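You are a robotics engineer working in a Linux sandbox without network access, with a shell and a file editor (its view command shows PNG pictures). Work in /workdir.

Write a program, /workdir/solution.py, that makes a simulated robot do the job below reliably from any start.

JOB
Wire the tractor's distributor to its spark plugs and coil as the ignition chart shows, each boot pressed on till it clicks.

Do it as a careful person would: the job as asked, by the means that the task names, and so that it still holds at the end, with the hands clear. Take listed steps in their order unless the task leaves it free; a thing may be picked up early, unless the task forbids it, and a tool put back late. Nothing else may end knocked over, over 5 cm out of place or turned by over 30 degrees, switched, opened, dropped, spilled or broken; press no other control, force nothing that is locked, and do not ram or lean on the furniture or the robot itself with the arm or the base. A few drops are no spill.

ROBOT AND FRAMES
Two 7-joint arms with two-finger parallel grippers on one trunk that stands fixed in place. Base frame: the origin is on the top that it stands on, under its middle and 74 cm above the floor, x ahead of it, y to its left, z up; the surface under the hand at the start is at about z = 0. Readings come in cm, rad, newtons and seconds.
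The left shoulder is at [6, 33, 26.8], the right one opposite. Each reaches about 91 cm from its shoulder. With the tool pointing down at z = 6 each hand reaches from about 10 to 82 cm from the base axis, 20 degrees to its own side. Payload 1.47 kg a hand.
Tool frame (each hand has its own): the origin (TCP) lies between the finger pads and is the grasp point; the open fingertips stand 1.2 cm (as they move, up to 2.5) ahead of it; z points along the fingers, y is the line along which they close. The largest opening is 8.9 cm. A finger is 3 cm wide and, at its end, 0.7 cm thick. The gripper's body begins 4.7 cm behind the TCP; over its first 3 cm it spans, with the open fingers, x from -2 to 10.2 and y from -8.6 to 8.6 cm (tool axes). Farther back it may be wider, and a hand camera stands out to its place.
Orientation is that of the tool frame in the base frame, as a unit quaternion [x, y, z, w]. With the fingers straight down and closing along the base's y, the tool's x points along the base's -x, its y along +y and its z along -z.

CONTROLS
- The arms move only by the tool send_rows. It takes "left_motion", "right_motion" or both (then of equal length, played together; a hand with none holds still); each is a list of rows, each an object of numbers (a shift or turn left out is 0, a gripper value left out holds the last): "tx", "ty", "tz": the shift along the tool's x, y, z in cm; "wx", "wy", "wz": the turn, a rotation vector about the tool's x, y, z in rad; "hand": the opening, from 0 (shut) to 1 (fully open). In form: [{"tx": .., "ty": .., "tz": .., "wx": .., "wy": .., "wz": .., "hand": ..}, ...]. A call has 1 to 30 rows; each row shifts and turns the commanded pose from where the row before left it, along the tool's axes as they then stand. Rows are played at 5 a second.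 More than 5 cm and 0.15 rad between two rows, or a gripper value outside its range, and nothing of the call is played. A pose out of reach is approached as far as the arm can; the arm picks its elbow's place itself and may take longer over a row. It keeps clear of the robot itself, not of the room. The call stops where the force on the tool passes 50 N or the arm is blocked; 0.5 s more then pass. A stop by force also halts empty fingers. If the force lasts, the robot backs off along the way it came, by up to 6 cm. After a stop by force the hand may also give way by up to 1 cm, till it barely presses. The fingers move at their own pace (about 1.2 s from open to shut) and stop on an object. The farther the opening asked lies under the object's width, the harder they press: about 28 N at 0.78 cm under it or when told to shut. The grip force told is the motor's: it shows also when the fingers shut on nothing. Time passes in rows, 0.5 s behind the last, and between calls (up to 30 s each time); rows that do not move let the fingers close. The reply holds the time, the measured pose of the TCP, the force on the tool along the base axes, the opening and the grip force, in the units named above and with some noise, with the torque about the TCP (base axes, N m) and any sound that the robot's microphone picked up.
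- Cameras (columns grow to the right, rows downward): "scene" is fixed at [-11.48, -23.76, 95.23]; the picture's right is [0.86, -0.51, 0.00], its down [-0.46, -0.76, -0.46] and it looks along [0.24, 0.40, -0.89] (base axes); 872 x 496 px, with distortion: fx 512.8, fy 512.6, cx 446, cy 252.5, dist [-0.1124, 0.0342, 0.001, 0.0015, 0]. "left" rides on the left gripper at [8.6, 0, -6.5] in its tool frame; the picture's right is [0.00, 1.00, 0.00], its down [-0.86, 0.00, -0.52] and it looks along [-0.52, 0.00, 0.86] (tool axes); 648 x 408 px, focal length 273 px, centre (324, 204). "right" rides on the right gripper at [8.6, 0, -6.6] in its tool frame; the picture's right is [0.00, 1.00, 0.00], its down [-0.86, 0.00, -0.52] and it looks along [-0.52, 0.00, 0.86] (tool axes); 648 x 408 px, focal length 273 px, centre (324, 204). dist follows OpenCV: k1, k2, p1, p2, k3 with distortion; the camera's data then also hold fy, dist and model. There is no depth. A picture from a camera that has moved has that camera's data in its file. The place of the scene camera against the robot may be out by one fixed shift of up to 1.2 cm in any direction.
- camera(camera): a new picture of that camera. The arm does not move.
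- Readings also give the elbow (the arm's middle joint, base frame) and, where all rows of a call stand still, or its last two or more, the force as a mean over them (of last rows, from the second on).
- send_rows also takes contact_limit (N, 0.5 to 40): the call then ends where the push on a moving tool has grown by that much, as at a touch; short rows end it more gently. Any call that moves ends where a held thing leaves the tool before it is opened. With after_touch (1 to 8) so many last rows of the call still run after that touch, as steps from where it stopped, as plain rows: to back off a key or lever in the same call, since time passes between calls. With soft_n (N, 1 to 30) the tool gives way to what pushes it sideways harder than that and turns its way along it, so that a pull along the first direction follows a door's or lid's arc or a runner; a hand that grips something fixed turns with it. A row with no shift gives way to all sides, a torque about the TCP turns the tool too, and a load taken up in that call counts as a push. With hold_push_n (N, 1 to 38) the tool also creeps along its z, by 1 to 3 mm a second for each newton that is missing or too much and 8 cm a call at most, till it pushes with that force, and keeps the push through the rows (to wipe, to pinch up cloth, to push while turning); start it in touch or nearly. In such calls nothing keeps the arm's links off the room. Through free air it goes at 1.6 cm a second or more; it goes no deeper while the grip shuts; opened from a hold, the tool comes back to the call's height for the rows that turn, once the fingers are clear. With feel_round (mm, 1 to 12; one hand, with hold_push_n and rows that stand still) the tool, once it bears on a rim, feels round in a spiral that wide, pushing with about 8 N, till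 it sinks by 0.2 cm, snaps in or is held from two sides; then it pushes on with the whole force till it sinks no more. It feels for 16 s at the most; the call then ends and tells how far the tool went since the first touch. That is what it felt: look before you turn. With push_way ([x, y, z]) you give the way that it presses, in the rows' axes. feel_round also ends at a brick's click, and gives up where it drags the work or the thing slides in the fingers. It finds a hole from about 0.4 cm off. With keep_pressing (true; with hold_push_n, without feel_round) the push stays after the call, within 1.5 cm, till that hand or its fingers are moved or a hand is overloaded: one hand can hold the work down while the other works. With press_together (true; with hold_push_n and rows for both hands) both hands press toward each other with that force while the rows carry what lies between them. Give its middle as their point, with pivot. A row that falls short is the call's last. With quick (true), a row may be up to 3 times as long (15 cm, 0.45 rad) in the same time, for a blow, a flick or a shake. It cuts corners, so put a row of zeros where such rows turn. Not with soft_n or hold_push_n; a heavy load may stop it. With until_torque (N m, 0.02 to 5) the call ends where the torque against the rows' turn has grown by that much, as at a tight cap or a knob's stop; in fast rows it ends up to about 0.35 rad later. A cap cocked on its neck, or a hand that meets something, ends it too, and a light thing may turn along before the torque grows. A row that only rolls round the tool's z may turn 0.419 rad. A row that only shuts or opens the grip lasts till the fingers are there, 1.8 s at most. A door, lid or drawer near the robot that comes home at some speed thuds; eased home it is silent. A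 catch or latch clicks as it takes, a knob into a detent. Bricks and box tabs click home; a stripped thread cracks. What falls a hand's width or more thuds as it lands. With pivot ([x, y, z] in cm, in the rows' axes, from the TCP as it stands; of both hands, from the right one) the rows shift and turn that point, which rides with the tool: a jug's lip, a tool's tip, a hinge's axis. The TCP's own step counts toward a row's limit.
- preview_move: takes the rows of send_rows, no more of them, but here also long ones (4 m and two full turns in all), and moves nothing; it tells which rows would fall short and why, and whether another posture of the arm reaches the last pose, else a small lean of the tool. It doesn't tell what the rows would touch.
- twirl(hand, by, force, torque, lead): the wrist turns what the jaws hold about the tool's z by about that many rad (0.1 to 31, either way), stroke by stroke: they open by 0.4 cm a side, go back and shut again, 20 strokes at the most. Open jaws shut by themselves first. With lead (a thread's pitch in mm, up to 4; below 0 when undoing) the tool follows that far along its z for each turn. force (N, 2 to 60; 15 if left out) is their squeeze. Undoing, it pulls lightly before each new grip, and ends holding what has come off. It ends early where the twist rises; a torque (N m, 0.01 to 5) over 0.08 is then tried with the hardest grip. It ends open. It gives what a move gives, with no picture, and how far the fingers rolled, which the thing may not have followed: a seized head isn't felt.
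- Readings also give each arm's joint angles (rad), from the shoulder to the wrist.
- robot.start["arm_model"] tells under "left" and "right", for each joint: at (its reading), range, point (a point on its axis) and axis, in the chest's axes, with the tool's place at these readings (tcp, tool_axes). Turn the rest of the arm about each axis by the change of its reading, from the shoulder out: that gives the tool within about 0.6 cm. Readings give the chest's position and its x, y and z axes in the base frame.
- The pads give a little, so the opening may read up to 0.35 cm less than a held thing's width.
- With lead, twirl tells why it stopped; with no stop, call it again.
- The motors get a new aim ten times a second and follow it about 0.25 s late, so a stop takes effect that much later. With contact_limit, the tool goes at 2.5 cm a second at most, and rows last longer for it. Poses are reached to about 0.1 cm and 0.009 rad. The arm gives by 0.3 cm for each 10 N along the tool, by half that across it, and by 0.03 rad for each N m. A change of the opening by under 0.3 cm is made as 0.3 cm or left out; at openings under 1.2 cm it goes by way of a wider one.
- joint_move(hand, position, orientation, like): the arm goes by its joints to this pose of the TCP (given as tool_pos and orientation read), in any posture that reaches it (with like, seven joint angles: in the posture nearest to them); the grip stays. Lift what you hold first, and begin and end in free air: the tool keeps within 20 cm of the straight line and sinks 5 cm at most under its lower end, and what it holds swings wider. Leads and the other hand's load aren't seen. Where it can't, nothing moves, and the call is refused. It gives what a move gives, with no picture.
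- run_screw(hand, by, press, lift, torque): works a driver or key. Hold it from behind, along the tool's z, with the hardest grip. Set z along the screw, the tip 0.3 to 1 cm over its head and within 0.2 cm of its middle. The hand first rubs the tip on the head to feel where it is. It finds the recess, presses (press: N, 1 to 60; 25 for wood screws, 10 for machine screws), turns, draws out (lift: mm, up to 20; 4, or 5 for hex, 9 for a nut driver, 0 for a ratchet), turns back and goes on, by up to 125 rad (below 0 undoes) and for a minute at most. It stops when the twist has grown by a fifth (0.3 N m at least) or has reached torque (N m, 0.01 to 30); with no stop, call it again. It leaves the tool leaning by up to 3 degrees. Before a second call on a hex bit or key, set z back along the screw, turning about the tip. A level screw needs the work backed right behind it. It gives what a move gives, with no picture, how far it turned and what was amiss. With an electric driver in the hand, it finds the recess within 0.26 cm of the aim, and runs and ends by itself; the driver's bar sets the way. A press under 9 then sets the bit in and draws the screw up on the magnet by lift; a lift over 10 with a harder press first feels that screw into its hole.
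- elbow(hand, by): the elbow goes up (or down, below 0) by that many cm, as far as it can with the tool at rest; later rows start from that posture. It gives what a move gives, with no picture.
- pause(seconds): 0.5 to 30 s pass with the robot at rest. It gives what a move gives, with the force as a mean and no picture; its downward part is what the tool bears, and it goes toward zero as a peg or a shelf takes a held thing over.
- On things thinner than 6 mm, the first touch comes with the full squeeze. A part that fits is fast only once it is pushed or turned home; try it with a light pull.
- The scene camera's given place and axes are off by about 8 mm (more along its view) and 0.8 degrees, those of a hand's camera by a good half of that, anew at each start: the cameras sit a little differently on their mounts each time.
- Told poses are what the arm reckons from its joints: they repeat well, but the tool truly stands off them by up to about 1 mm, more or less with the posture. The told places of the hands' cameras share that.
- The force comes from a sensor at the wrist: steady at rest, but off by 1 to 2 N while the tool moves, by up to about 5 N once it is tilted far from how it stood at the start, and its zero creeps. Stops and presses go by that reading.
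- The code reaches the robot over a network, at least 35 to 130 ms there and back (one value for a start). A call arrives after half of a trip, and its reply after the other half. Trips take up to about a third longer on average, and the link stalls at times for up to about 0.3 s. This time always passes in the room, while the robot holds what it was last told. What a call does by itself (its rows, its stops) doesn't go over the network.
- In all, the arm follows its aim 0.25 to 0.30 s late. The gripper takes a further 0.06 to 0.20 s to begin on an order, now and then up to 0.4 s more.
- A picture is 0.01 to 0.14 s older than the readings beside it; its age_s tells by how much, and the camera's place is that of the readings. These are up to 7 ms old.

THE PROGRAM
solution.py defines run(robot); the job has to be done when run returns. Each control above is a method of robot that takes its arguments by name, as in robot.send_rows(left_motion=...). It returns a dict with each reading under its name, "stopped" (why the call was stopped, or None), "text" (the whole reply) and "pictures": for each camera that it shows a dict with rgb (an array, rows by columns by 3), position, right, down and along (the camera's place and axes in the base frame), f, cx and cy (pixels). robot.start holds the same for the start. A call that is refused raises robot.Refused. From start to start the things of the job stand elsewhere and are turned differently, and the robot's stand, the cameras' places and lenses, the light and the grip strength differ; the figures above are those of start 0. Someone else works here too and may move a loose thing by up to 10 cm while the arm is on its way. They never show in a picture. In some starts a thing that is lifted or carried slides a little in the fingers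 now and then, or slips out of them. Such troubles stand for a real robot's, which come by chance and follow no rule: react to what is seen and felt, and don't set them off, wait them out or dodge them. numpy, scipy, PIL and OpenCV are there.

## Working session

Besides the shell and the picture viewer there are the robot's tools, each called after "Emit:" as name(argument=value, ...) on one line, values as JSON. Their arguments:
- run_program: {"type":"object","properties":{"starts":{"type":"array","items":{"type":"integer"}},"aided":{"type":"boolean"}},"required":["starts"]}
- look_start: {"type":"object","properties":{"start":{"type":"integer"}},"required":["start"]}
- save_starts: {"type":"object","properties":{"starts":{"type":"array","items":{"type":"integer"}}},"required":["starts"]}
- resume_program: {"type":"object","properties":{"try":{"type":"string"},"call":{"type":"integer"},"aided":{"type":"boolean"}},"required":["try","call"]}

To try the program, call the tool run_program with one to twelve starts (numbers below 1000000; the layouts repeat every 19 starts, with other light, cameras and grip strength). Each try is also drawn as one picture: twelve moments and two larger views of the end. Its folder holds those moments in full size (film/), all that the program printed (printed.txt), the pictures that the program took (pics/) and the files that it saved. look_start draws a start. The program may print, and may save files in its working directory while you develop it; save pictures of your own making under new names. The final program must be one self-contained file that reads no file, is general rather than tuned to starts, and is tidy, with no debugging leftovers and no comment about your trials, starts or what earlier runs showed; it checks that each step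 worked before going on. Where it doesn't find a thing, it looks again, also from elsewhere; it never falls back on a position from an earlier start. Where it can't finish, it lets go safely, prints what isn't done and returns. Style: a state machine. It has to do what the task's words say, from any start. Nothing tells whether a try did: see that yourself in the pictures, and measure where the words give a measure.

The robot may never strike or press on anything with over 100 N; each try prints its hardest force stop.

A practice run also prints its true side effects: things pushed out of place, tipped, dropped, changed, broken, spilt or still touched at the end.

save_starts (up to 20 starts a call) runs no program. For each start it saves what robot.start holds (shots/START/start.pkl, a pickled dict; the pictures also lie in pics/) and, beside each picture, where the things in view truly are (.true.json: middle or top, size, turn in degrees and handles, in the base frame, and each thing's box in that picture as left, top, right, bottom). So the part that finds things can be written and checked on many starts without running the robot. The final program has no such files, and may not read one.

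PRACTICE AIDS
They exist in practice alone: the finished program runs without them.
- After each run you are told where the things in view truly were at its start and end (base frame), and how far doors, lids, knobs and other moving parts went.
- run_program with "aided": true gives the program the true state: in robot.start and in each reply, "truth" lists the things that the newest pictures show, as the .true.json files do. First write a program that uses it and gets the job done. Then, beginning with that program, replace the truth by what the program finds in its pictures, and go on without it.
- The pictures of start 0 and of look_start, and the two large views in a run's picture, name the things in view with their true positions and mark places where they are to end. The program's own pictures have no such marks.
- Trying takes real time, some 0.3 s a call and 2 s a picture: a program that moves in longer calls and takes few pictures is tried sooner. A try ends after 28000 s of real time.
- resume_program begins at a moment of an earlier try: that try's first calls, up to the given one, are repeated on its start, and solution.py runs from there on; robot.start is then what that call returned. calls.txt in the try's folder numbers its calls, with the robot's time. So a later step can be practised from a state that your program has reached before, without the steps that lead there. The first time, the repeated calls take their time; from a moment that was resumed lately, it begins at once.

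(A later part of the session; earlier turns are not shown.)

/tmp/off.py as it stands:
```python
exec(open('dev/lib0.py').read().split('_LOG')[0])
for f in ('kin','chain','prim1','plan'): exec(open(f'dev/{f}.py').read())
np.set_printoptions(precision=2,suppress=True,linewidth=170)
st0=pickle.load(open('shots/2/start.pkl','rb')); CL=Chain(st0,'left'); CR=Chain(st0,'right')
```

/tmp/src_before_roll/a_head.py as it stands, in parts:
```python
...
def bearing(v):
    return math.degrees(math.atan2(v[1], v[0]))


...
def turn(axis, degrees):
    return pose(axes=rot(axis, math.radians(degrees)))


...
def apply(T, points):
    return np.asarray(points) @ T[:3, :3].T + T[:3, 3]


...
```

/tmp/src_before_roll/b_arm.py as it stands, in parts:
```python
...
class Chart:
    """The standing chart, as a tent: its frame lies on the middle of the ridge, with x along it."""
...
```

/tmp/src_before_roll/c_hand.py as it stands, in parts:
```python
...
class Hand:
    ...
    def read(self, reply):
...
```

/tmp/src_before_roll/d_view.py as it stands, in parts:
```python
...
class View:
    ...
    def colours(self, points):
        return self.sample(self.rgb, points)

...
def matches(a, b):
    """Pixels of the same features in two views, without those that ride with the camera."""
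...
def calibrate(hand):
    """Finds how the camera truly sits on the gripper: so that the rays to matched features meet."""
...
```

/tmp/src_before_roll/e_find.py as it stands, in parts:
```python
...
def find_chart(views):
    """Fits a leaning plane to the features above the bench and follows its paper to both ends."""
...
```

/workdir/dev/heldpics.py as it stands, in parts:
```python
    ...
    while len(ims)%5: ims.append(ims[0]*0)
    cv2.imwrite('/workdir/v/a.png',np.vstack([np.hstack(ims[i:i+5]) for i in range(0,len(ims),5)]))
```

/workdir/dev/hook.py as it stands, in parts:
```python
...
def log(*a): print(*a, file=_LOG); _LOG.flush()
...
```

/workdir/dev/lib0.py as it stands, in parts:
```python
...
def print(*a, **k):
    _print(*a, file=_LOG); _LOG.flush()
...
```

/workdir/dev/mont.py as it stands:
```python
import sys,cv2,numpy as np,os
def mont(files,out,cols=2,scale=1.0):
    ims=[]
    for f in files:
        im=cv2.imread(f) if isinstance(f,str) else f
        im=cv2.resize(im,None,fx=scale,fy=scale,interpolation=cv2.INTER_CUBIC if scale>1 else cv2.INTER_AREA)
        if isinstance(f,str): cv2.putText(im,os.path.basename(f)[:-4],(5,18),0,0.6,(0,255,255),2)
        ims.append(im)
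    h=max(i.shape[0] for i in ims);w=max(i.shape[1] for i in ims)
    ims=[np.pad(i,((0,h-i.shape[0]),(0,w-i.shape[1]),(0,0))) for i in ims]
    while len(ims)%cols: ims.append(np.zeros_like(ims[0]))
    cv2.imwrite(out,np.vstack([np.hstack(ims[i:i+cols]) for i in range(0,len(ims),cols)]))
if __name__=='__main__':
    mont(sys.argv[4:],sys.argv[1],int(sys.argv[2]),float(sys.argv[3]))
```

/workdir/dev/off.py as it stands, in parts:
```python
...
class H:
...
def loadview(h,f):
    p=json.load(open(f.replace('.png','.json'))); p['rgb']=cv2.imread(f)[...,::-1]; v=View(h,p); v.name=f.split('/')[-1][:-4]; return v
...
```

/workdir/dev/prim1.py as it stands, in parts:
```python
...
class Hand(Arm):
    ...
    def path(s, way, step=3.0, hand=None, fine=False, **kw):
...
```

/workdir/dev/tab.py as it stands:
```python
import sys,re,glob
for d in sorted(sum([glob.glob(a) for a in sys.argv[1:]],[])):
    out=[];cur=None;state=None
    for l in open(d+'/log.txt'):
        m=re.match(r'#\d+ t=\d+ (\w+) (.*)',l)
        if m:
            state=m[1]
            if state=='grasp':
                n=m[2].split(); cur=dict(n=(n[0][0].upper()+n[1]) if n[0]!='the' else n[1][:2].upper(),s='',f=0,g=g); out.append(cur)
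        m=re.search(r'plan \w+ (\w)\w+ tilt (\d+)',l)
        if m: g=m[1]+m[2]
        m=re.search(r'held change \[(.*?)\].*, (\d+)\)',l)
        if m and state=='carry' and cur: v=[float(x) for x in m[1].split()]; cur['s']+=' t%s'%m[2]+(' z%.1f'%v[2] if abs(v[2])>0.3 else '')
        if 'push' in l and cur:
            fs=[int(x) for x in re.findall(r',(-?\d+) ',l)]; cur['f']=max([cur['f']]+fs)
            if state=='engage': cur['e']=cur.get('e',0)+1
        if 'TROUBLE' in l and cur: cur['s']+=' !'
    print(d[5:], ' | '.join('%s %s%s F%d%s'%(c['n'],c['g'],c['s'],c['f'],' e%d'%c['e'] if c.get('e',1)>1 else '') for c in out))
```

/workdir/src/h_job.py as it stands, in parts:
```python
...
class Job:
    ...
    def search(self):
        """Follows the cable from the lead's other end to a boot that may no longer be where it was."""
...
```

Emit:
run_program(starts=[79,80,81,82,83,84,85,86,87,88,89,90], aided=true)

```text
start 79: the program ran to its end; ended at 557 s after 438 calls; force stops 0; side effects: none; picture: runs/038_start79/film.png
truly, at the start (base frame, cm): orange ignition lead middle [17.5, 59.0, 1.5]; orange lead boot middle [2.0, 59.0, 2.7], turned 0.0 degrees; orange lead boot middle [33.0, 59.0, 2.7], turned 180.0 degrees; orange ignition lead middle [17.5, 53.0, 1.5]; orange lead boot middle [2.0, 53.0, 2.7], turned 0.0 degrees; orange lead boot middle [33.0, 53.0, 2.7], turned 180.0 degrees; orange ignition lead middle [17.5, 47.0, 1.5]; orange lead boot middle [2.0, 47.0, 2.7], turned 0.0 degrees; orange lead boot middle [33.0, 47.0, 2.7], turned 180.0 degrees; orange ignition lead middle [17.5, -10.0, 1.5]; orange lead boot middle [33.0, -10.0, 2.7], turned -180.0 degrees; blue ignition lead middle [17.5, -16.0, 1.5];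 blue lead boot middle [2.0, -16.0, 2.7], turned 0.0 degrees; blue lead boot middle [33.0, -16.0, 2.7], turned -180.0 degrees; ignition chart middle [49.4, 19.2, 13.3], turned -81.0 degrees
truly, at the end (base frame, cm): orange ignition lead middle [18.9, 28.4, 11.7]; orange lead boot middle [20.4, 33.9, 9.9], turned 62.0 degrees; orange lead boot middle [4.8, 22.9, 9.7], turned 32.0 degrees; orange ignition lead middle [16.3, 23.4, 10.0]; orange lead boot middle [20.4, 25.0, 9.9], turned 66.0 degrees; orange lead boot middle [4.8, 17.2, 9.7], turned -26.0 degrees; orange ignition lead middle [19.1, 26.1, 9.8]; orange lead boot middle [20.4, 16.0, 9.9], turned 67.0 degrees; orange lead boot middle [9.8, 23.0, 9.7], turned 62.0 degrees; orange ignition lead middle [21.8, 8.9, 10.7]; orange lead boot middle [20.5, 6.1, 10.0], turned -52.0 degrees; orange lead boot middle [9.7, 16.9, 9.7], turned -74.0 degrees; blue ignition lead middle [15.0, 8.5, 11.8]; blue lead boot middle [9.4, 2.7, 11.1], turned -37.0 degrees; blue lead boot middle [7.0, 19.6, 9.7], turned -89.0 degrees
All ten boots have clicked home. time 556.7 calls 438

start 80: the program ran to its end; ended at 564 s after 425 calls; force stops 0; side effects: none; picture: runs/038_start80/film.png
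truly, at the start (base frame, cm): orange ignition lead middle [17.5, 59.0, 1.5]; orange lead boot middle [2.0, 59.0, 2.7], turned 0.0 degrees; orange lead boot middle [33.0, 59.0, 2.7], turned 180.0 degrees; orange ignition lead middle [17.5, 53.0, 1.5]; orange lead boot middle [2.0, 53.0, 2.7], turned 0.0 degrees; orange lead boot middle [33.0, 53.0, 2.7], turned 180.0 degrees; orange ignition lead middle [17.5, 47.0, 1.5]; orange lead boot middle [2.0, 47.0, 2.7], turned 0.0 degrees; orange lead boot middle [33.0, 47.0, 2.7], turned 180.0 degrees; orange ignition lead middle [17.5, -10.0, 1.5]; orange lead boot middle [2.0, -10.0, 2.7], turned 0.0 degrees; orange lead boot middle [33.0, -10.0, 2.7], turned -180.0 degrees; blue ignition lead middle [17.5, -16.0, 1.5]; blue lead boot middle [2.0, -16.0, 2.7], turned 0.0 degrees; blue lead boot middle [33.0, -16.0, 2.7], turned -180.0 degrees; ignition chart middle [53.7, 10.2, 13.3], turned -103.0 degrees
truly, at the end (base frame, cm): orange ignition lead middle [18.9, 28.2, 11.5]; orange lead boot middle [20.4, 33.9, 9.9], turned 62.0 degrees; orange lead boot middle [4.8, 22.9, 9.7], turned 31.0 degrees; orange ignition lead middle [16.2, 23.4, 10.6]; orange lead boot middle [20.4, 25.0, 9.9], turned 66.0 degrees; orange lead boot middle [4.8, 17.2, 9.7], turned -25.0 degrees; orange ignition lead middle [18.9, 26.1, 9.6]; orange lead boot middle [20.4, 16.0, 9.9], turned 67.0 degrees; orange lead boot middle [9.8, 23.0, 9.7], turned 64.0 degrees; orange ignition lead middle [21.7, 8.7, 10.7]; orange lead boot middle [20.5, 6.1, 9.9], turned -51.0 degrees; orange lead boot middle [9.7, 16.9, 9.7], turned -76.0 degrees; blue ignition lead middle [15.1, 8.5, 11.7]; blue lead boot middle [9.4, 2.7, 11.1], turned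 -38.0 degrees; blue lead boot middle [7.0, 19.5, 9.8], turned -84.0 degrees
All ten boots have clicked home. time 563.5 calls 425

start 81: the program ran to its end; ended at 612 s after 444 calls; force stops 0; side effects: none; picture: runs/038_start81/film.png
truly, at the start (base frame, cm): orange ignition lead middle [17.5, 59.0, 1.5]; orange lead boot middle [2.0, 59.0, 2.7], turned 0.0 degrees; orange lead boot middle [33.0, 59.0, 2.7], turned 180.0 degrees; orange ignition lead middle [17.5, 53.0, 1.5]; orange lead boot middle [2.0, 53.0, 2.7], turned 0.0 degrees; orange lead boot middle [33.0, 53.0, 2.7], turned 180.0 degrees; orange ignition lead middle [17.5, 47.0, 1.5]; orange lead boot middle [2.0, 47.0, 2.7], turned 0.0 degrees; orange lead boot middle [33.0, 47.0, 2.7], turned 180.0 degrees; orange ignition lead middle [17.5, -10.0, 1.5]; orange lead boot middle [2.0, -10.0, 2.7], turned 0.0 degrees; orange lead boot middle [33.0, -10.0, 2.7], turned -180.0 degrees; blue ignition lead middle [17.5, -16.0, 1.5]; blue lead boot middle [2.0, -16.0, 2.7], turned 0.0 degrees; blue lead boot middle [33.0, -16.0, 2.7], turned -180.0 degrees; ignition chart middle [39.9, 16.2, 13.3], turned -93.0 degrees
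truly, at the end (base frame, cm): orange ignition lead middle [19.0, 28.3, 11.5]; orange lead boot middle [20.4, 34.0, 9.9], turned 62.0 degrees; orange lead boot middle [4.8, 22.9, 9.7], turned 30.0 degrees; orange ignition lead middle [16.2, 23.5, 10.0]; orange lead boot middle [20.4, 24.9, 9.9], turned 65.0 degrees; orange lead boot middle [4.8, 17.2, 9.7], turned -25.0 degrees; orange ignition lead middle [21.2, 24.8, 9.1]; orange lead boot middle [20.4, 16.0, 9.9], turned 66.0 degrees; orange lead boot middle [9.9, 23.0, 9.7], turned 60.0 degrees; orange ignition lead middle [22.3, 9.6, 10.3]; orange lead boot middle [20.5, 6.1, 9.9], turned -51.0 degrees; orange lead boot middle [9.9, 16.9, 9.7], turned -62.0 degrees; blue ignition lead middle [15.0, 8.6, 12.0]; blue lead boot middle [9.4, 2.7, 11.1], turned -37.0 degrees; blue lead boot middle [7.0, 19.5, 9.7], turned -88.0 degrees
All ten boots have clicked home. time 611.8 calls 444

start 82: the program ran to its end; ended at 589 s after 453 calls; force stops 0; side effects: none; picture: runs/038_start82/film.png
truly, at the start (base frame, cm): orange ignition lead middle [17.5, 59.0, 1.5]; orange lead boot middle [2.0, 59.0, 2.7], turned 0.0 degrees; orange lead boot middle [33.0, 59.0, 2.7], turned 180.0 degrees; orange ignition lead middle [17.5, 53.0, 1.5]; orange lead boot middle [2.0, 53.0, 2.7], turned 0.0 degrees; orange lead boot middle [33.0, 53.0, 2.7], turned 180.0 degrees; orange ignition lead middle [17.5, 47.0, 1.5]; orange lead boot middle [2.0, 47.0, 2.7], turned 0.0 degrees; orange lead boot middle [33.0, 47.0, 2.7], turned 180.0 degrees; orange ignition lead middle [17.5, -10.0, 1.5]; orange lead boot middle [2.0, -10.0, 2.7], turned 0.0 degrees; orange lead boot middle [33.0,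 -10.0, 2.7], turned -180.0 degrees; blue ignition lead middle [17.5, -16.0, 1.5]; blue lead boot middle [2.0, -16.0, 2.7], turned 0.0 degrees; blue lead boot middle [33.0, -16.0, 2.7], turned -180.0 degrees; ignition chart middle [49.8, 20.4, 13.3], turned -97.0 degrees
truly, at the end (base frame, cm): orange ignition lead middle [18.9, 28.5, 11.7]; orange lead boot middle [20.4, 33.9, 9.9], turned 65.0 degrees; orange lead boot middle [4.8, 22.8, 9.7], turned 30.0 degrees; orange ignition lead middle [16.2, 23.3, 10.1]; orange lead boot middle [20.4, 25.0, 9.9], turned 68.0 degrees; orange lead boot middle [4.8, 17.2, 9.7], turned -26.0 degrees; orange ignition lead middle [18.6, 26.1, 9.4]; orange lead boot middle [20.4, 16.0, 9.9], turned 71.0 degrees; orange lead boot middle [9.8, 23.1, 9.7], turned 61.0 degrees; orange ignition lead middle [21.8, 9.0, 10.7]; orange lead boot middle [20.5, 6.1, 9.9], turned -51.0 degrees; orange lead boot middle [9.7, 16.9, 9.7], turned -73.0 degrees; blue ignition lead middle [15.1, 8.7, 11.9]; blue lead boot middle [9.4, 2.7, 11.1], turned -37.0 degrees; blue lead boot middle [7.0, 19.5, 9.7], turned -86.0 degrees
All ten boots have clicked home. time 589.4 calls 453

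start 83: the program ran to its end; ended at 611 s after 438 calls; force stops 0; side effects: none; picture: runs/038_start83/film.png
truly, at the start (base frame, cm): orange ignition lead middle [17.5, 59.0, 1.5]; orange lead boot middle [2.0, 59.0, 2.7], turned 0.0 degrees; orange lead boot middle [33.0, 59.0, 2.7], turned 180.0 degrees; orange ignition lead middle [17.5, 53.0, 1.5]; orange lead boot middle [2.0, 53.0, 2.7], turned 0.0 degrees; orange lead boot middle [33.0, 53.0, 2.7], turned 180.0 degrees; orange ignition lead middle [17.5, 47.0, 1.5]; orange lead boot middle [2.0, 47.0, 2.7], turned 0.0 degrees; orange lead boot middle [33.0, 47.0, 2.7], turned 180.0 degrees; orange ignition lead middle [17.5, -10.0, 1.5]; orange lead boot middle [2.0, -10.0, 2.7], turned 0.0 degrees; orange lead boot middle [33.0, -10.0, 2.7], turned -180.0 degrees; blue ignition lead middle [17.5, -16.0, 1.5]; blue lead boot middle [2.0, -16.0, 2.7], turned 0.0 degrees; blue lead boot middle [33.0, -16.0, 2.7], turned -180.0 degrees; ignition chart middle [50.9, 32.2, 13.3], turned -88.0 degrees
truly, at the end (base frame, cm): orange ignition lead middle [18.9, 28.3, 11.7]; orange lead boot middle [20.4, 33.9, 9.9], turned 62.0 degrees; orange lead boot middle [4.8, 22.9, 9.7], turned 30.0 degrees; orange ignition lead middle [16.3, 23.5, 10.8]; orange lead boot middle [20.4, 24.9, 10.0], turned 66.0 degrees; orange lead boot middle [4.8, 17.2, 9.7], turned -25.0 degrees; orange ignition lead middle [19.1, 26.1, 9.7]; orange lead boot middle [20.4, 16.0, 9.9], turned 68.0 degrees; orange lead boot middle [9.8, 23.1, 9.7], turned 60.0 degrees; orange ignition lead middle [21.8, 9.0, 10.7]; orange lead boot middle [20.5, 6.1, 9.9], turned -51.0 degrees; orange lead boot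 middle [9.7, 16.9, 9.7], turned -73.0 degrees; blue ignition lead middle [15.1, 8.5, 11.8]; blue lead boot middle [9.4, 2.7, 11.1], turned -38.0 degrees; blue lead boot middle [7.0, 19.6, 9.7], turned -88.0 degrees
All ten boots have clicked home. time 610.7 calls 438

start 84: the program ran to its end; ended at 566 s after 436 calls; force stops 0; side effects: none; picture: runs/038_start84/film.png
truly, at the start (base frame, cm): orange ignition lead middle [17.5, 59.0, 1.5]; orange lead boot middle [2.0, 59.0, 2.7], turned 0.0 degrees; orange lead boot middle [33.0, 59.0, 2.7], turned 180.0 degrees; orange ignition lead middle [17.5, 53.0, 1.5]; orange lead boot middle [2.0, 53.0, 2.7], turned 0.0 degrees; orange lead boot middle [33.0, 53.0, 2.7], turned 180.0 degrees; orange ignition lead middle [17.5, 47.0, 1.5]; orange lead boot middle [2.0, 47.0, 2.7], turned 0.0 degrees; orange lead boot middle [33.0, 47.0, 2.7], turned 180.0 degrees; orange ignition lead middle [17.5, -10.0, 1.5]; orange lead boot middle [2.0, -10.0, 2.7], turned 0.0 degrees; orange lead boot middle [33.0, -10.0, 2.7], turned -180.0 degrees; blue ignition lead middle [17.5, -16.0, 1.5]; blue lead boot middle [2.0, -16.0, 2.7], turned 0.0 degrees; blue lead boot middle [33.0, -16.0, 2.7], turned -180.0 degrees; ignition chart middle [49.2, 10.0, 13.3], turned -97.0 degrees
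truly, at the end (base frame, cm): orange ignition lead middle [18.9, 28.2, 11.5]; orange lead boot middle [20.4, 33.9, 9.9], turned 62.0 degrees; orange lead boot middle [4.8, 22.9, 9.7], turned 30.0 degrees; orange ignition lead middle [16.3, 23.4, 10.7]; orange lead boot middle [20.4, 25.0, 9.9], turned 65.0 degrees; orange lead boot middle [4.8, 17.2, 9.7], turned -25.0 degrees; orange ignition lead middle [19.0, 26.0, 9.6]; orange lead boot middle [20.4, 16.0, 9.9], turned 67.0 degrees; orange lead boot middle [9.8, 23.1, 9.7], turned 61.0 degrees; orange ignition lead middle [21.7, 8.8, 10.8]; orange lead boot middle [20.5, 6.1, 9.9], turned -52.0 degrees; orange lead boot middle [9.7, 16.9, 9.7], turned -75.0 degrees; blue ignition lead middle [15.0, 8.5, 11.7]; blue lead boot middle [9.4, 2.7, 11.1], turned -38.0 degrees; blue lead boot middle [7.0, 19.6, 9.7], turned -89.0 degrees
All ten boots have clicked home. time 566.0 calls 436

start 85: the program ran to its end; ended at 593 s after 435 calls; force stops 0; side effects: none; picture: runs/038_start85/film.png
truly, at the start (base frame, cm): orange ignition lead middle [17.5, 59.0, 1.5]; orange lead boot middle [2.0, 59.0, 2.7], turned 0.0 degrees; orange lead boot middle [33.0, 59.0, 2.7], turned 180.0 degrees; orange ignition lead middle [17.5, 53.0, 1.5]; orange lead boot middle [2.0, 53.0, 2.7], turned 0.0 degrees; orange lead boot middle [33.0, 53.0, 2.7], turned 180.0 degrees; orange ignition lead middle [17.5, 47.0, 1.5]; orange lead boot middle [2.0, 47.0, 2.7], turned 0.0 degrees; orange lead boot middle [33.0, 47.0, 2.7], turned 180.0 degrees; orange ignition lead middle [17.5, -10.0, 1.5]; orange lead boot middle [2.0, -10.0, 2.7], turned 0.0 degrees; orange lead boot middle [33.0,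 -10.0, 2.7], turned -180.0 degrees; blue ignition lead middle [17.5, -16.0, 1.5]; blue lead boot middle [2.0, -16.0, 2.7], turned 0.0 degrees; blue lead boot middle [33.0, -16.0, 2.7], turned -180.0 degrees; ignition chart middle [52.2, 21.7, 13.3], turned -106.0 degrees
truly, at the end (base frame, cm): orange ignition lead middle [18.9, 28.1, 11.5]; orange lead boot middle [20.4, 33.9, 9.9], turned 61.0 degrees; orange lead boot middle [4.8, 22.9, 9.7], turned 31.0 degrees; orange ignition lead middle [16.4, 23.4, 10.7]; orange lead boot middle [20.4, 24.9, 9.9], turned 63.0 degrees; orange lead boot middle [4.8, 17.2, 9.7], turned -24.0 degrees; orange ignition lead middle [19.1, 26.1, 9.7]; orange lead boot middle [20.4, 16.0, 9.9], turned 67.0 degrees; orange lead boot middle [9.8, 23.1, 9.7], turned 62.0 degrees; orange ignition lead middle [21.8, 9.1, 10.7]; orange lead boot middle [20.5, 6.1, 9.9], turned -49.0 degrees; orange lead boot middle [9.7, 16.9, 9.7], turned -74.0 degrees; blue ignition lead middle [15.1, 8.6, 11.9]; blue lead boot middle [9.4, 2.7, 11.1], turned -37.0 degrees; blue lead boot middle [7.0, 19.6, 9.7], turned -88.0 degrees
All ten boots have clicked home. time 593.3 calls 435

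start 86: the program ran to its end; ended at 579 s after 436 calls; force stops 0; side effects: none; picture: runs/038_start86/film.png
truly, at the start (base frame, cm): orange ignition lead middle [17.5, 59.0, 1.5]; orange lead boot middle [2.0, 59.0, 2.7], turned 0.0 degrees; orange lead boot middle [33.0, 59.0, 2.7], turned 180.0 degrees; orange ignition lead middle [17.5, 53.0, 1.5]; orange lead boot middle [2.0, 53.0, 2.7], turned 0.0 degrees; orange lead boot middle [33.0, 53.0, 2.7], turned 180.0 degrees; orange ignition lead middle [17.5, 47.0, 1.5]; orange lead boot middle [2.0, 47.0, 2.7], turned 0.0 degrees; orange lead boot middle [33.0, 47.0, 2.7], turned 180.0 degrees; orange ignition lead middle [17.5, -10.0, 1.5]; orange lead boot middle [33.0, -10.0, 2.7], turned -180.0 degrees; blue ignition lead middle [17.5, -16.0, 1.5]; blue lead boot middle [33.0, -16.0, 2.7], turned -180.0 degrees; ignition chart middle [48.6, 27.1, 13.3], turned -85.0 degrees
truly, at the end (base frame, cm): orange ignition lead middle [18.9, 28.5, 11.6]; orange lead boot middle [20.4, 33.9, 9.9], turned 61.0 degrees; orange lead boot middle [4.8, 22.9, 9.7], turned 35.0 degrees; orange ignition lead middle [16.3, 23.3, 10.8]; orange lead boot middle [20.4, 24.9, 9.9], turned 64.0 degrees; orange lead boot middle [4.8, 17.2, 9.7], turned -25.0 degrees; orange ignition lead middle [19.0, 26.1, 9.8]; orange lead boot middle [20.4, 16.0, 9.9], turned 67.0 degrees; orange lead boot middle [9.8, 23.0, 9.7], turned 63.0 degrees; orange ignition lead middle [21.7, 8.8, 10.7]; orange lead boot middle [20.5, 6.1, 9.9], turned -51.0 degrees; orange lead boot middle [9.7, 16.8, 9.7], turned -76.0 degrees; blue ignition lead middle [15.0, 8.6, 11.8]; blue lead boot middle [9.4, 2.7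, 11.1], turned -39.0 degrees; blue lead boot middle [7.0, 19.6, 9.7], turned -89.0 degrees
All ten boots have clicked home. time 578.9 calls 436

start 87: the program ran to its end; ended at 600 s after 449 calls; force stops 0; side effects: none; picture: runs/038_start87/film.png
truly, at the start (base frame, cm): orange ignition lead middle [17.5, 59.0, 1.5]; orange lead boot middle [2.0, 59.0, 2.7], turned 0.0 degrees; orange lead boot middle [33.0, 59.0, 2.7], turned 180.0 degrees; orange ignition lead middle [17.5, 53.0, 1.5]; orange lead boot middle [2.0, 53.0, 2.7], turned 0.0 degrees; orange lead boot middle [33.0, 53.0, 2.7], turned 180.0 degrees; orange ignition lead middle [17.5, 47.0, 1.5]; orange lead boot middle [2.0, 47.0, 2.7], turned 0.0 degrees; orange lead boot middle [33.0, 47.0, 2.7], turned 180.0 degrees; orange ignition lead middle [17.5, -10.0, 1.5]; orange lead boot middle [33.0, -10.0, 2.7], turned -180.0 degrees; blue ignition lead middle [17.5, -16.0, 1.5]; blue lead boot middle [33.0, -16.0, 2.7], turned -180.0 degrees; ignition chart middle [52.0, 21.7, 13.3], turned -81.0 degrees
truly, at the end (base frame, cm): orange ignition lead middle [19.0, 28.4, 11.6]; orange lead boot middle [20.4, 33.9, 9.9], turned 63.0 degrees; orange lead boot middle [4.8, 22.9, 9.7], turned 30.0 degrees; orange ignition lead middle [16.2, 23.5, 10.7]; orange lead boot middle [20.4, 25.0, 9.9], turned 66.0 degrees; orange lead boot middle [4.8, 17.2, 9.7], turned -25.0 degrees; orange ignition lead middle [18.8, 26.1, 9.6]; orange lead boot middle [20.4, 16.0, 9.9], turned 68.0 degrees; orange lead boot middle [9.8, 23.1, 9.7], turned 61.0 degrees; orange ignition lead middle [21.7, 8.7, 10.8]; orange lead boot middle [20.5, 6.1, 9.9], turned -53.0 degrees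; orange lead boot middle [9.7, 16.9, 9.7], turned -75.0 degrees; blue ignition lead middle [15.1, 8.6, 11.8]; blue lead boot middle [9.4, 2.7, 11.1], turned -38.0 degrees; blue lead boot middle [7.0, 19.5, 9.7], turned -89.0 degrees
All ten boots have clicked home. time 599.9 calls 449

start 88: the program ran to its end; ended at 599 s after 454 calls; force stops 0; side effects: none; picture: runs/038_start88/film.png
truly, at the start (base frame, cm): orange ignition lead middle [17.5, 59.0, 1.5]; orange lead boot middle [2.0, 59.0, 2.7], turned 0.0 degrees; orange lead boot middle [33.0, 59.0, 2.7], turned 180.0 degrees; orange ignition lead middle [17.5, 53.0, 1.5]; orange lead boot middle [2.0, 53.0, 2.7], turned 0.0 degrees; orange lead boot middle [33.0, 53.0, 2.7], turned 180.0 degrees; orange ignition lead middle [17.5, 47.0, 1.5]; orange lead boot middle [2.0, 47.0, 2.7], turned 0.0 degrees; orange lead boot middle [33.0, 47.0, 2.7], turned 180.0 degrees; orange ignition lead middle [17.5, -10.0, 1.5]; orange lead boot middle [2.0, -10.0, 2.7], turned 0.0 degrees; orange lead boot middle [33.0, -10.0, 2.7], turned -180.0 degrees; blue ignition lead middle [17.5, -16.0, 1.5]; blue lead boot middle [2.0, -16.0, 2.7], turned 0.0 degrees; blue lead boot middle [33.0, -16.0, 2.7], turned -180.0 degrees; ignition chart middle [42.3, 20.2, 13.3], turned -93.0 degrees
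truly, at the end (base frame, cm): orange ignition lead middle [18.9, 28.3, 11.7]; orange lead boot middle [20.4, 33.9, 9.9], turned 62.0 degrees; orange lead boot middle [4.8, 22.8, 9.7], turned 30.0 degrees; orange ignition lead middle [16.3, 23.2, 10.0]; orange lead boot middle [20.4, 24.9, 9.9], turned 66.0 degrees; orange lead boot middle [4.8, 17.2, 9.7], turned -23.0 degrees; orange ignition lead middle [21.4, 25.0, 9.2]; orange lead boot middle [20.4, 16.0, 9.9], turned 67.0 degrees; orange lead boot middle [9.9, 23.0, 9.7], turned 55.0 degrees; orange ignition lead middle [21.8, 8.9, 10.7]; orange lead boot middle [20.5, 6.1, 9.9], turned -51.0 degrees; orange lead boot middle [9.7, 16.9, 9.7], turned -74.0 degrees; blue ignition lead middle [15.1, 8.4, 11.6]; blue lead boot middle [9.4, 2.7, 11.1], turned -39.0 degrees; blue lead boot middle [7.0, 19.6, 9.7], turned -87.0 degrees
All ten boots have clicked home. time 598.8 calls 454

start 89: the program ran to its end; ended at 565 s after 453 calls; force stops 0; side effects: none; picture: runs/038_start89/film.png
truly, at the start (base frame, cm): orange ignition lead middle [17.5, 59.0, 1.5]; orange lead boot middle [2.0, 59.0, 2.7], turned 0.0 degrees; orange lead boot middle [33.0, 59.0, 2.7], turned 180.0 degrees; orange ignition lead middle [17.5, 53.0, 1.5]; orange lead boot middle [2.0, 53.0, 2.7], turned 0.0 degrees; orange lead boot middle [33.0, 53.0, 2.7], turned 180.0 degrees; orange ignition lead middle [17.5, 47.0, 1.5]; orange lead boot middle [2.0, 47.0, 2.7], turned 0.0 degrees; orange lead boot middle [33.0, 47.0, 2.7], turned 180.0 degrees; orange ignition lead middle [17.5, -10.0, 1.5]; orange lead boot middle [33.0, -10.0, 2.7], turned -180.0 degrees; blue ignition lead middle [17.5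, -16.0, 1.5]; blue lead boot middle [2.0, -16.0, 2.7], turned 0.0 degrees; blue lead boot middle [33.0, -16.0, 2.7], turned -180.0 degrees; ignition chart middle [47.5, 19.7, 13.3], turned -89.0 degrees
truly, at the end (base frame, cm): orange ignition lead middle [18.9, 28.3, 11.6]; orange lead boot middle [20.4, 33.9, 9.9], turned 62.0 degrees; orange lead boot middle [4.8, 22.9, 9.7], turned 31.0 degrees; orange ignition lead middle [16.2, 23.5, 10.7]; orange lead boot middle [20.4, 25.0, 9.9], turned 66.0 degrees; orange lead boot middle [4.8, 17.2, 9.7], turned -26.0 degrees; orange ignition lead middle [19.0, 26.1, 9.7]; orange lead boot middle [20.4, 16.0, 9.9], turned 67.0 degrees; orange lead boot middle [9.8, 23.1, 9.7], turned 61.0 degrees; orange ignition lead middle [21.7, 8.8, 10.8]; orange lead boot middle [20.5, 6.1, 10.0], turned -51.0 degrees; orange lead boot middle [9.7, 16.9, 9.7], turned -76.0 degrees; blue ignition lead middle [15.0, 8.5, 11.8]; blue lead boot middle [9.4, 2.7, 11.1], turned -39.0 degrees; blue lead boot middle [7.0, 19.5, 9.7], turned -90.0 degrees
study  the spark plugs are not found
All ten boots have clicked home. time 564.6 calls 453

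start 90: the program ran to its end; ended at 542 s after 433 calls; force stops 0; side effects: none; picture: runs/038_start90/film.png
truly, at the start (base frame, cm): orange ignition lead middle [17.5, 59.0, 1.5]; orange lead boot middle [2.0, 59.0, 2.7], turned 0.0 degrees; orange lead boot middle [33.0, 59.0, 2.7], turned 180.0 degrees; orange ignition lead middle [17.5, 53.0, 1.5]; orange lead boot middle [2.0, 53.0, 2.7], turned 0.0 degrees; orange lead boot middle [33.0, 53.0, 2.7], turned 180.0 degrees; orange ignition lead middle [17.5, 47.0, 1.5]; orange lead boot middle [2.0, 47.0, 2.7], turned 0.0 degrees; orange lead boot middle [33.0, 47.0, 2.7], turned 180.0 degrees; orange ignition lead middle [17.5, -10.0, 1.5]; orange lead boot middle [2.0, -10.0, 2.7], turned 0.0 degrees; orange lead boot middle [33.0, -10.0, 2.7], turned -180.0 degrees; blue ignition lead middle [17.5, -16.0, 1.5]; blue lead boot middle [2.0, -16.0, 2.7], turned 0.0 degrees; blue lead boot middle [33.0, -16.0, 2.7], turned -180.0 degrees; ignition chart middle [52.9, 27.6, 13.3], turned -80.0 degrees
truly, at the end (base frame, cm): orange ignition lead middle [18.9, 28.4, 11.7]; orange lead boot middle [20.4, 33.9, 9.9], turned 62.0 degrees; orange lead boot middle [4.8, 22.9, 9.7], turned 32.0 degrees; orange ignition lead middle [16.4, 23.4, 10.7]; orange lead boot middle [20.4, 24.9, 9.9], turned 64.0 degrees; orange lead boot middle [4.8, 17.2, 9.7], turned -25.0 degrees; orange ignition lead middle [19.2, 26.1, 9.8]; orange lead boot middle [20.4, 16.0, 9.9], turned 67.0 degrees; orange lead boot middle [9.8, 23.1, 9.7], turned 61.0 degrees; orange ignition lead middle [21.7, 8.8, 10.7]; orange lead boot middle [20.5, 6.1, 9.9], turned -52.0 degrees; orange lead boot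 middle [9.7, 16.9, 9.7], turned -75.0 degrees; blue ignition lead middle [15.1, 8.6, 11.9]; blue lead boot middle [9.4, 2.7, 11.1], turned -39.0 degrees; blue lead boot middle [7.0, 19.6, 9.7], turned -87.0 degrees
All ten boots have clicked home. time 541.7 calls 433
```

```bash
cd /workdir && python3 dev/tab.py 'runs/038*'; grep -c "REFUSED\|DEVIATED" runs/038*/log.txt | tr '\n' ' '; grep -h "heard" runs/038*/log.txt | sed 's/.*heard//' | sort | uniq -c; df -h /workdir | tail -1
```

```text
038_start79 P4 t0 t1 z-0.4 t0 z-0.3 F15 | T4 t15 t12 t1 F27 | P3 a0 t1 t1 F15 | T3 a25 t6 t1 F21 | P2 a0 t1 t1 F26 | T2 t15 t11 t1 F27 | P1 a0 t1 t0 F26 | T1 a25 t14 F24 | CO t15 t1 t1 F19 | CE t25 t10 t2 F23
038_start80 P4 a0 t1 t1 F16 | T4 t15 t14 t2 F23 | P3 a0 t1 t1 F16 | T3 a25 t5 t1 F28 | P2 a0 t0 t0 F18 | T2 a0 t11 z-0.4 t4 z-0.4 F24 | P1 a0 t0 t1 F14 | T1 a25 t13 t1 F24 | CO t15 t1 t1 F20 | CE t25 t13 t5 F18
038_start81 P4 a0 t0 t1 F23 | T4 t25 t12 t1 F26 | P3 a0 t1 t1 F21 | T3 a15 t6 t1 F22 | P2 a0 t1 t1 F26 | T2 t15 t11 t1 F24 | P1 a0 t1 t3 F21 | T1 a25 t12 t4 F24 | CO t0 t0 t0 F23 | CE t25 t13 t0 F27
038_start82 P4 t0 t0 t0 F24 | T4 t15 t13 t1 F25 | P3 a0 t0 t1 F18 | T3 a25 t8 t3 F25 | P2 a0 t1 t1 F26 | T2 t15 t13 t2 F29 | P1 a0 t0 t0 F18 | T1 a25 t13 t1 F26 | CO t0 t0 t0 F27 | CE t25 t12 t1 F17
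038_start83 P4 t0 t1 t1 F16 | T4 t15 t12 t1 F26 | P3 a0 t1 t1 F14 | T3 a25 t4 t1 F24 | P2 a0 t0 t0 F18 | T2 a0 t9 t1 F26 | P1 a0 t1 t1 F25 | T1 a25 t11 t1 F26 | CO t0 t0 t0 F17 | CE t25 t11 t2 F24
038_start84 P4 t0 t1 t1 F26 | T4 t15 t12 t1 F23 | P3 a0 t0 t0 F21 | T3 a25 t3 t1 F20 | P2 a0 t1 t1 F24 | T2 a0 t10 t1 F25 | P1 a0 t0 t0 F20 | T1 a25 t12 t1 F26 | CO t0 t0 t0 F24 | CE t25 t12 t2 F26
038_start85 P4 t0 t1 t1 F22 | T4 t15 t13 t0 F21 | P3 a0 t0 t1 F21 | T3 a25 t6 t1 F24 | P2 a0 t0 t1 F15 | T2 a0 t11 t1 F25 | P1 a0 t1 t1 F16 | T1 a25 t12 t1 F28 | CO t15 t0 t0 F22 | CE t25 t13 t1 F21
038_start86 P4 t0 t0 t1 F14 | T4 t15 t11 t2 F21 | P3 a0 t1 t1 F28 | T3 a25 t8 t2 F24 | P2 a0 t1 t3 F16 | T2 a0 t9 t1 F26 | P1 a0 t0 t1 F26 | T1 a25 t14 F28 | CO t15 t1 t1 F20 | CE t25 t13 t1 F30
038_start87 P4 t0 t1 z-0.7 t2 z-0.7 F27 | T4 t15 t13 t0 F24 | P3 a0 t0 t1 F26 | T3 a25 t7 t1 F24 | P2 a0 t0 t1 F20 | T2 a0 t10 t0 F24 | P1 a0 t0 t0 F19 | T1 a25 t9 t3 F27 | CO t0 t0 t0 F15 | CE t25 t13 t1 F23
038_start88 P4 t0 t1 t1 F23 | T4 t15 t13 t2 F21 | P3 a0 t0 t8 F28 | T3 a15 t8 t3 F21 | P2 a0 t1 t1 F18 | T2 t15 t11 t3 F27 | P1 a0 t0 t1 F24 | T1 a25 t11 t3 F26 | CO t0 t10 t10 F36 | CE t25 t12 t4 F27
038_start89 P4 a0 t1 t1 F21 | T4 t15 t13 t1 F24 | P3 a0 t0 t1 F18 | T3 a25 t4 t0 F24 | P2 a0 t0 t1 F20 | T2 a0 t11 t0 F26 | P1 a0 t0 t1 F17 | T1 a25 t12 t0 F25 | CO t0 t1 t1 F16 | CE t25 t14 t1 F27
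038_start90 P4 t0 t1 t1 F28 | T4 t15 t13 t1 F26 | P3 a0 t0 t0 F28 | T3 a25 t4 t1 F20 | P2 a0 t0 t0 F14 | T2 a0 t11 t1 F26 | P1 a0 t1 t1 F19 | T1 a25 t12 t0 F27 | CO t15 t0 t0 F14 | CE t25 t13 t1 F21
runs/038_start79/log.txt:0 runs/038_start80/log.txt:0 runs/038_start81/log.txt:0 runs/038_start82/log.txt:0 runs/038_start83/log.txt:1 runs/038_start84/log.txt:0 runs/038_start85/log.txt:0 runs/038_start86/log.txt:0 runs/038_start87/log.txt:1 runs/038_start88/log.txt:0 runs/038_start89/log.txt:0 runs/038_start90/log.txt:1      94  None
    120  snap
/dev/vda        252G  4.6G   77G   6% /
```

```bash
cd /workdir && cat dev/fake.py dev/off.py; ls runs/038_start81/pics | head -70 | grep png | tr '\n' ' '; cat runs/038_start81/pics/$(ls runs/038_start81/pics | grep json | head -1) | head -c 700
```

```text
import pickle,sys,time,numpy as np
src=open('/workdir/solution.py').read().replace("_LOG = open('log.txt', 'w')","import sys; _LOG=sys.stdout")
exec(src)
class Fake:
    class Refused(Exception): pass
    def __init__(s,n=2):
        s.start=pickle.load(open(f'/workdir/shots/{n}/start.pkl','rb')); s.rep=dict(s.start); s.ch={k:Chain(s.start,k) for k in('left','right')}; s.t=0; s.n=0
    def put(s,side,q):
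        T=s.ch[side].tool(q); s.t+=np.abs(q-np.array(s.rep[side+'_joint angles'])).max()/0.4; s.n+=1
        s.rep[side+'_joint angles']=q; s.rep[side+'_tool_pos']=T[:3,3]; s.rep[side+'_orientation']=Rotation.from_matrix(T[:3,:3]).as_quat(); return s.rep
    def joint_move(s,hand,position,orientation,like): return s.put(hand,np.array(like))
    def send_rows(s,**k):
        side='left' if 'left_motion' in k else 'right'; q=np.array(s.rep[side+'_joint angles']); T=s.ch[side].tool(q)
        for r in k[side+'_motion']:
            T=T@nudge(np.array([r.get(a,0) for a in('tx','ty','tz','wx','wy','wz')])); Q=s.ch[side].postures(T); q=Q[norm(Q-q,axis=1).argmin()]
        return s.put(side,q)
    def camera(s,camera): return s.start
import sys,glob,json,pickle,time
for f in sorted(glob.glob('/workdir/src/*.py')): exec(compile(open(f).read(),f,'exec'))
sys.path.insert(0,'/workdir/dev')
from mont import mont
np.set_printoptions(precision=2,suppress=True,linewidth=190)
class H:
    def __init__(s,side): s.side=side; s.correction=np.eye(4); s.views=[]
def loadview(h,f):
    p=json.load(open(f.replace('.png','.json'))); p['rgb']=cv2.imread(f)[...,::-1]; v=View(h,p); v.name=f.split('/')[-1][:-4]; return v
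def loadrun(d):
    hs={k:H(k) for k in('left','right')}
    for k,h in hs.items(): h.views=[loadview(h,f) for f in sorted(glob.glob(f'{d}/pics/*{k}.png'))]
    return hs
TIPS=dict(T1=(4.38,22.62,9.8),T3=(9.62,22.62,9.8),T4=(9.62,17.38,9.8),T2=(4.38,17.38,9.8),TC=(7,20,9.8),CO=(9,3,11.3),P1=(20.2,33.5,10.05),P2=(20.2,24.5,10.05),P3=(20.2,15.5,10.05),P4=(20.2,6.5,10.05))
TT=np.array(list(TIPS.values()))
S23=[24,27,36,31,26,29,32,33,35,39]
000_left.png 000_right.png 000_scene.png 004_right.png 006_right.png 008_right.png 011_right.png 013_right.png 020_left.png 022_left.png 024_left.png 027_left.png 029_left.png 031_left.png 034_left.png 036_left.png 039_left.png 041_left.png 045_left.png 053_right.png 056_right.png 058_right.png 063_right.png 067_right.png 070_right.png 077_right.png 083_right.png 091_right.png 110_right.png 113_right.png 121_right.png 126_right.png 136_right.png 159_left.png 161_left.png {"position": [-1.86, 73.08, 38.42], "right": [-0.0009, 1.0, 0.0011], "down": [0.8555, 0.0002, 0.5178], "along": [0.5178, 0.0015, -0.8555], "f": 273.4, "cx": 324.0, "cy": 204.0, "age_s": 0.024}
```

```bash
cd /workdir && cat dev/mont.py; cat > /tmp/t40.py <<'E'
exec(open('/workdir/dev/off.py').read())
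import re
def survey_views(d):
    n=int(re.search(r'#(\d+) t=\d+ choose',open(d+'/log.txt').read())[1])
    hs={k:H(k) for k in('left','right')}
    for k,h in hs.items():
        h.views=[loadview(h,f) for f in sorted(glob.glob(f'{d}/pics/*{k}.png')) if 0<int(f.split('/')[-1][:3])<=n+1]
    return hs
if __name__=='__main__':
    out={}
    for d in sorted(glob.glob('/workdir/runs/038*'))+sorted(glob.glob('/workdir/runs/031*')):
        hs=survey_views(d)
        for h in hs.values(): calibrate(h)
        views=[v for h in hs.values() for v in h.views]
        ch=find_chart(views); matches.cache_clear()
        out[d]=(vars(ch),{k:h.correction for k,h in hs.items()})
        print(d[-11:],len(views),ch.frame[:3,3],round(bearing(ch.frame[:,0])),ch.half_width,round(math.degrees(ch.slope)),flush=True)
    pickle.dump(out,open('/tmp/charts.pkl','wb'))
E
python3 /tmp/t40.py
```

```text
import sys,cv2,numpy as np,os
def mont(files,out,cols=2,scale=1.0):
    ims=[]
    for f in files:
        im=cv2.imread(f) if isinstance(f,str) else f
        im=cv2.resize(im,None,fx=scale,fy=scale,interpolation=cv2.INTER_CUBIC if scale>1 else cv2.INTER_AREA)
        if isinstance(f,str): cv2.putText(im,os.path.basename(f)[:-4],(5,18),0,0.6,(0,255,255),2)
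        ims.append(im)
    h=max(i.shape[0] for i in ims);w=max(i.shape[1] for i in ims)
    ims=[np.pad(i,((0,h-i.shape[0]),(0,w-i.shape[1]),(0,0))) for i in ims]
    while len(ims)%cols: ims.append(np.zeros_like(ims[0]))
    cv2.imwrite(out,np.vstack([np.hstack(ims[i:i+cols]) for i in range(0,len(ims),cols)]))
if __name__=='__main__':
    mont(sys.argv[4:],sys.argv[1],int(sys.argv[2]),float(sys.argv[3]))
038_start79 16 [53.61 19.79 25.5 ] -82 21.45 61
038_start80 16 [58.07  9.22 25.5 ] -104 21.45 60
038_start81 16 [45.52 15.82 27.5 ] -93 21.45 60
038_start82 16 [54.42 19.71 26.  ] -97 21.2 60
038_start83 17 [56.13 32.37 26.5 ] -88 21.7 60
038_start84 16 [53.74  9.46 25.5 ] -98 21.45 60
038_start85 17 [55.33 20.65 23.5 ] -106 21.2 60
038_start86 17 [54.22 27.47 27.  ] -85 21.45 60
038_start87 17 [56.43 22.47 25.  ] -81 21.45 60
038_start88 16 [48.26 19.6  27.5 ] -93 21.45 60
038_start89 24 [52.86 20.13 26.5 ] -89 21.45 60
038_start90 17 [57.61 28.36 25.5 ] -81 21.45 60
031_start51 17 [52.55 20.06 26.  ] -89 21.45 60
031_start52 17 [56.42 28.37 23.5 ] -81 21.45 60
031_start53 16 [55.82 25.27 23.  ] -101 21.7 60
031_start54 17 [55.69 23.86 24.  ] -103 21.45 60
031_start55 17 [50.52 14.27 26.  ] -106 21.45 60
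031_start56 16 [55.61 19.55 25.  ] -82 21.7 61
031_start57 17 [56.25 27.44 26.  ] -80 21.45 60
031_start58 23 [50.35 19.51 27.5 ] -96 21.7 60
031_start59 16 [56.72 18.5  24.5 ] -86 21.45 60
031_start60 16 [53.32 19.77 24.5 ] -81 21.45 60
031_start61 16 [57.35  9.19 24.5 ] -104 21.45 61
031_start62 16 [45.64 16.06 27.5 ] -93 21.2 60
```

```bash
cd /workdir && cat > /tmp/t41.py <<'E'
import sys; sys.path.insert(0,'/tmp')
exec(open('/tmp/t40.py').read().split("if __name__")[0])
C=pickle.load(open('/tmp/charts.pkl','rb'))
def load(d):
    hs=survey_views(d); ch=Chart(**C[d][0])
    for k,h in hs.items(): h.correction=C[d][1][k]
    return ch,[v for h in hs.values() for v in h.views]
if __name__=='__main__':
    ims=[]
    for d in list(C)[1:3]:
        ch,views=load(d)
        F=ch.frame@turn('x',math.degrees(ch.slope))   # y up the face
        u=np.arange(-22,22,0.14); w=np.arange(0,-31,-0.14)
        grid=apply(F,np.stack(np.broadcast_arrays(u[None],w[:,None],0),-1))
        sc=[(v.colours(grid).max(-1)>0).mean() for v in views]
        for i in np.argsort(sc)[::-1][:8]:
            im=np.uint8(views[i].colours(grid))[...,::-1].copy(); cv2.putText(im,views[i].name,(5,15),0,.5,(0,0,255),1); ims.append(im)
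    mont(ims,'/workdir/v/a.png',4)
E
python3 /tmp/t41.py
```

```text
(no output)
```

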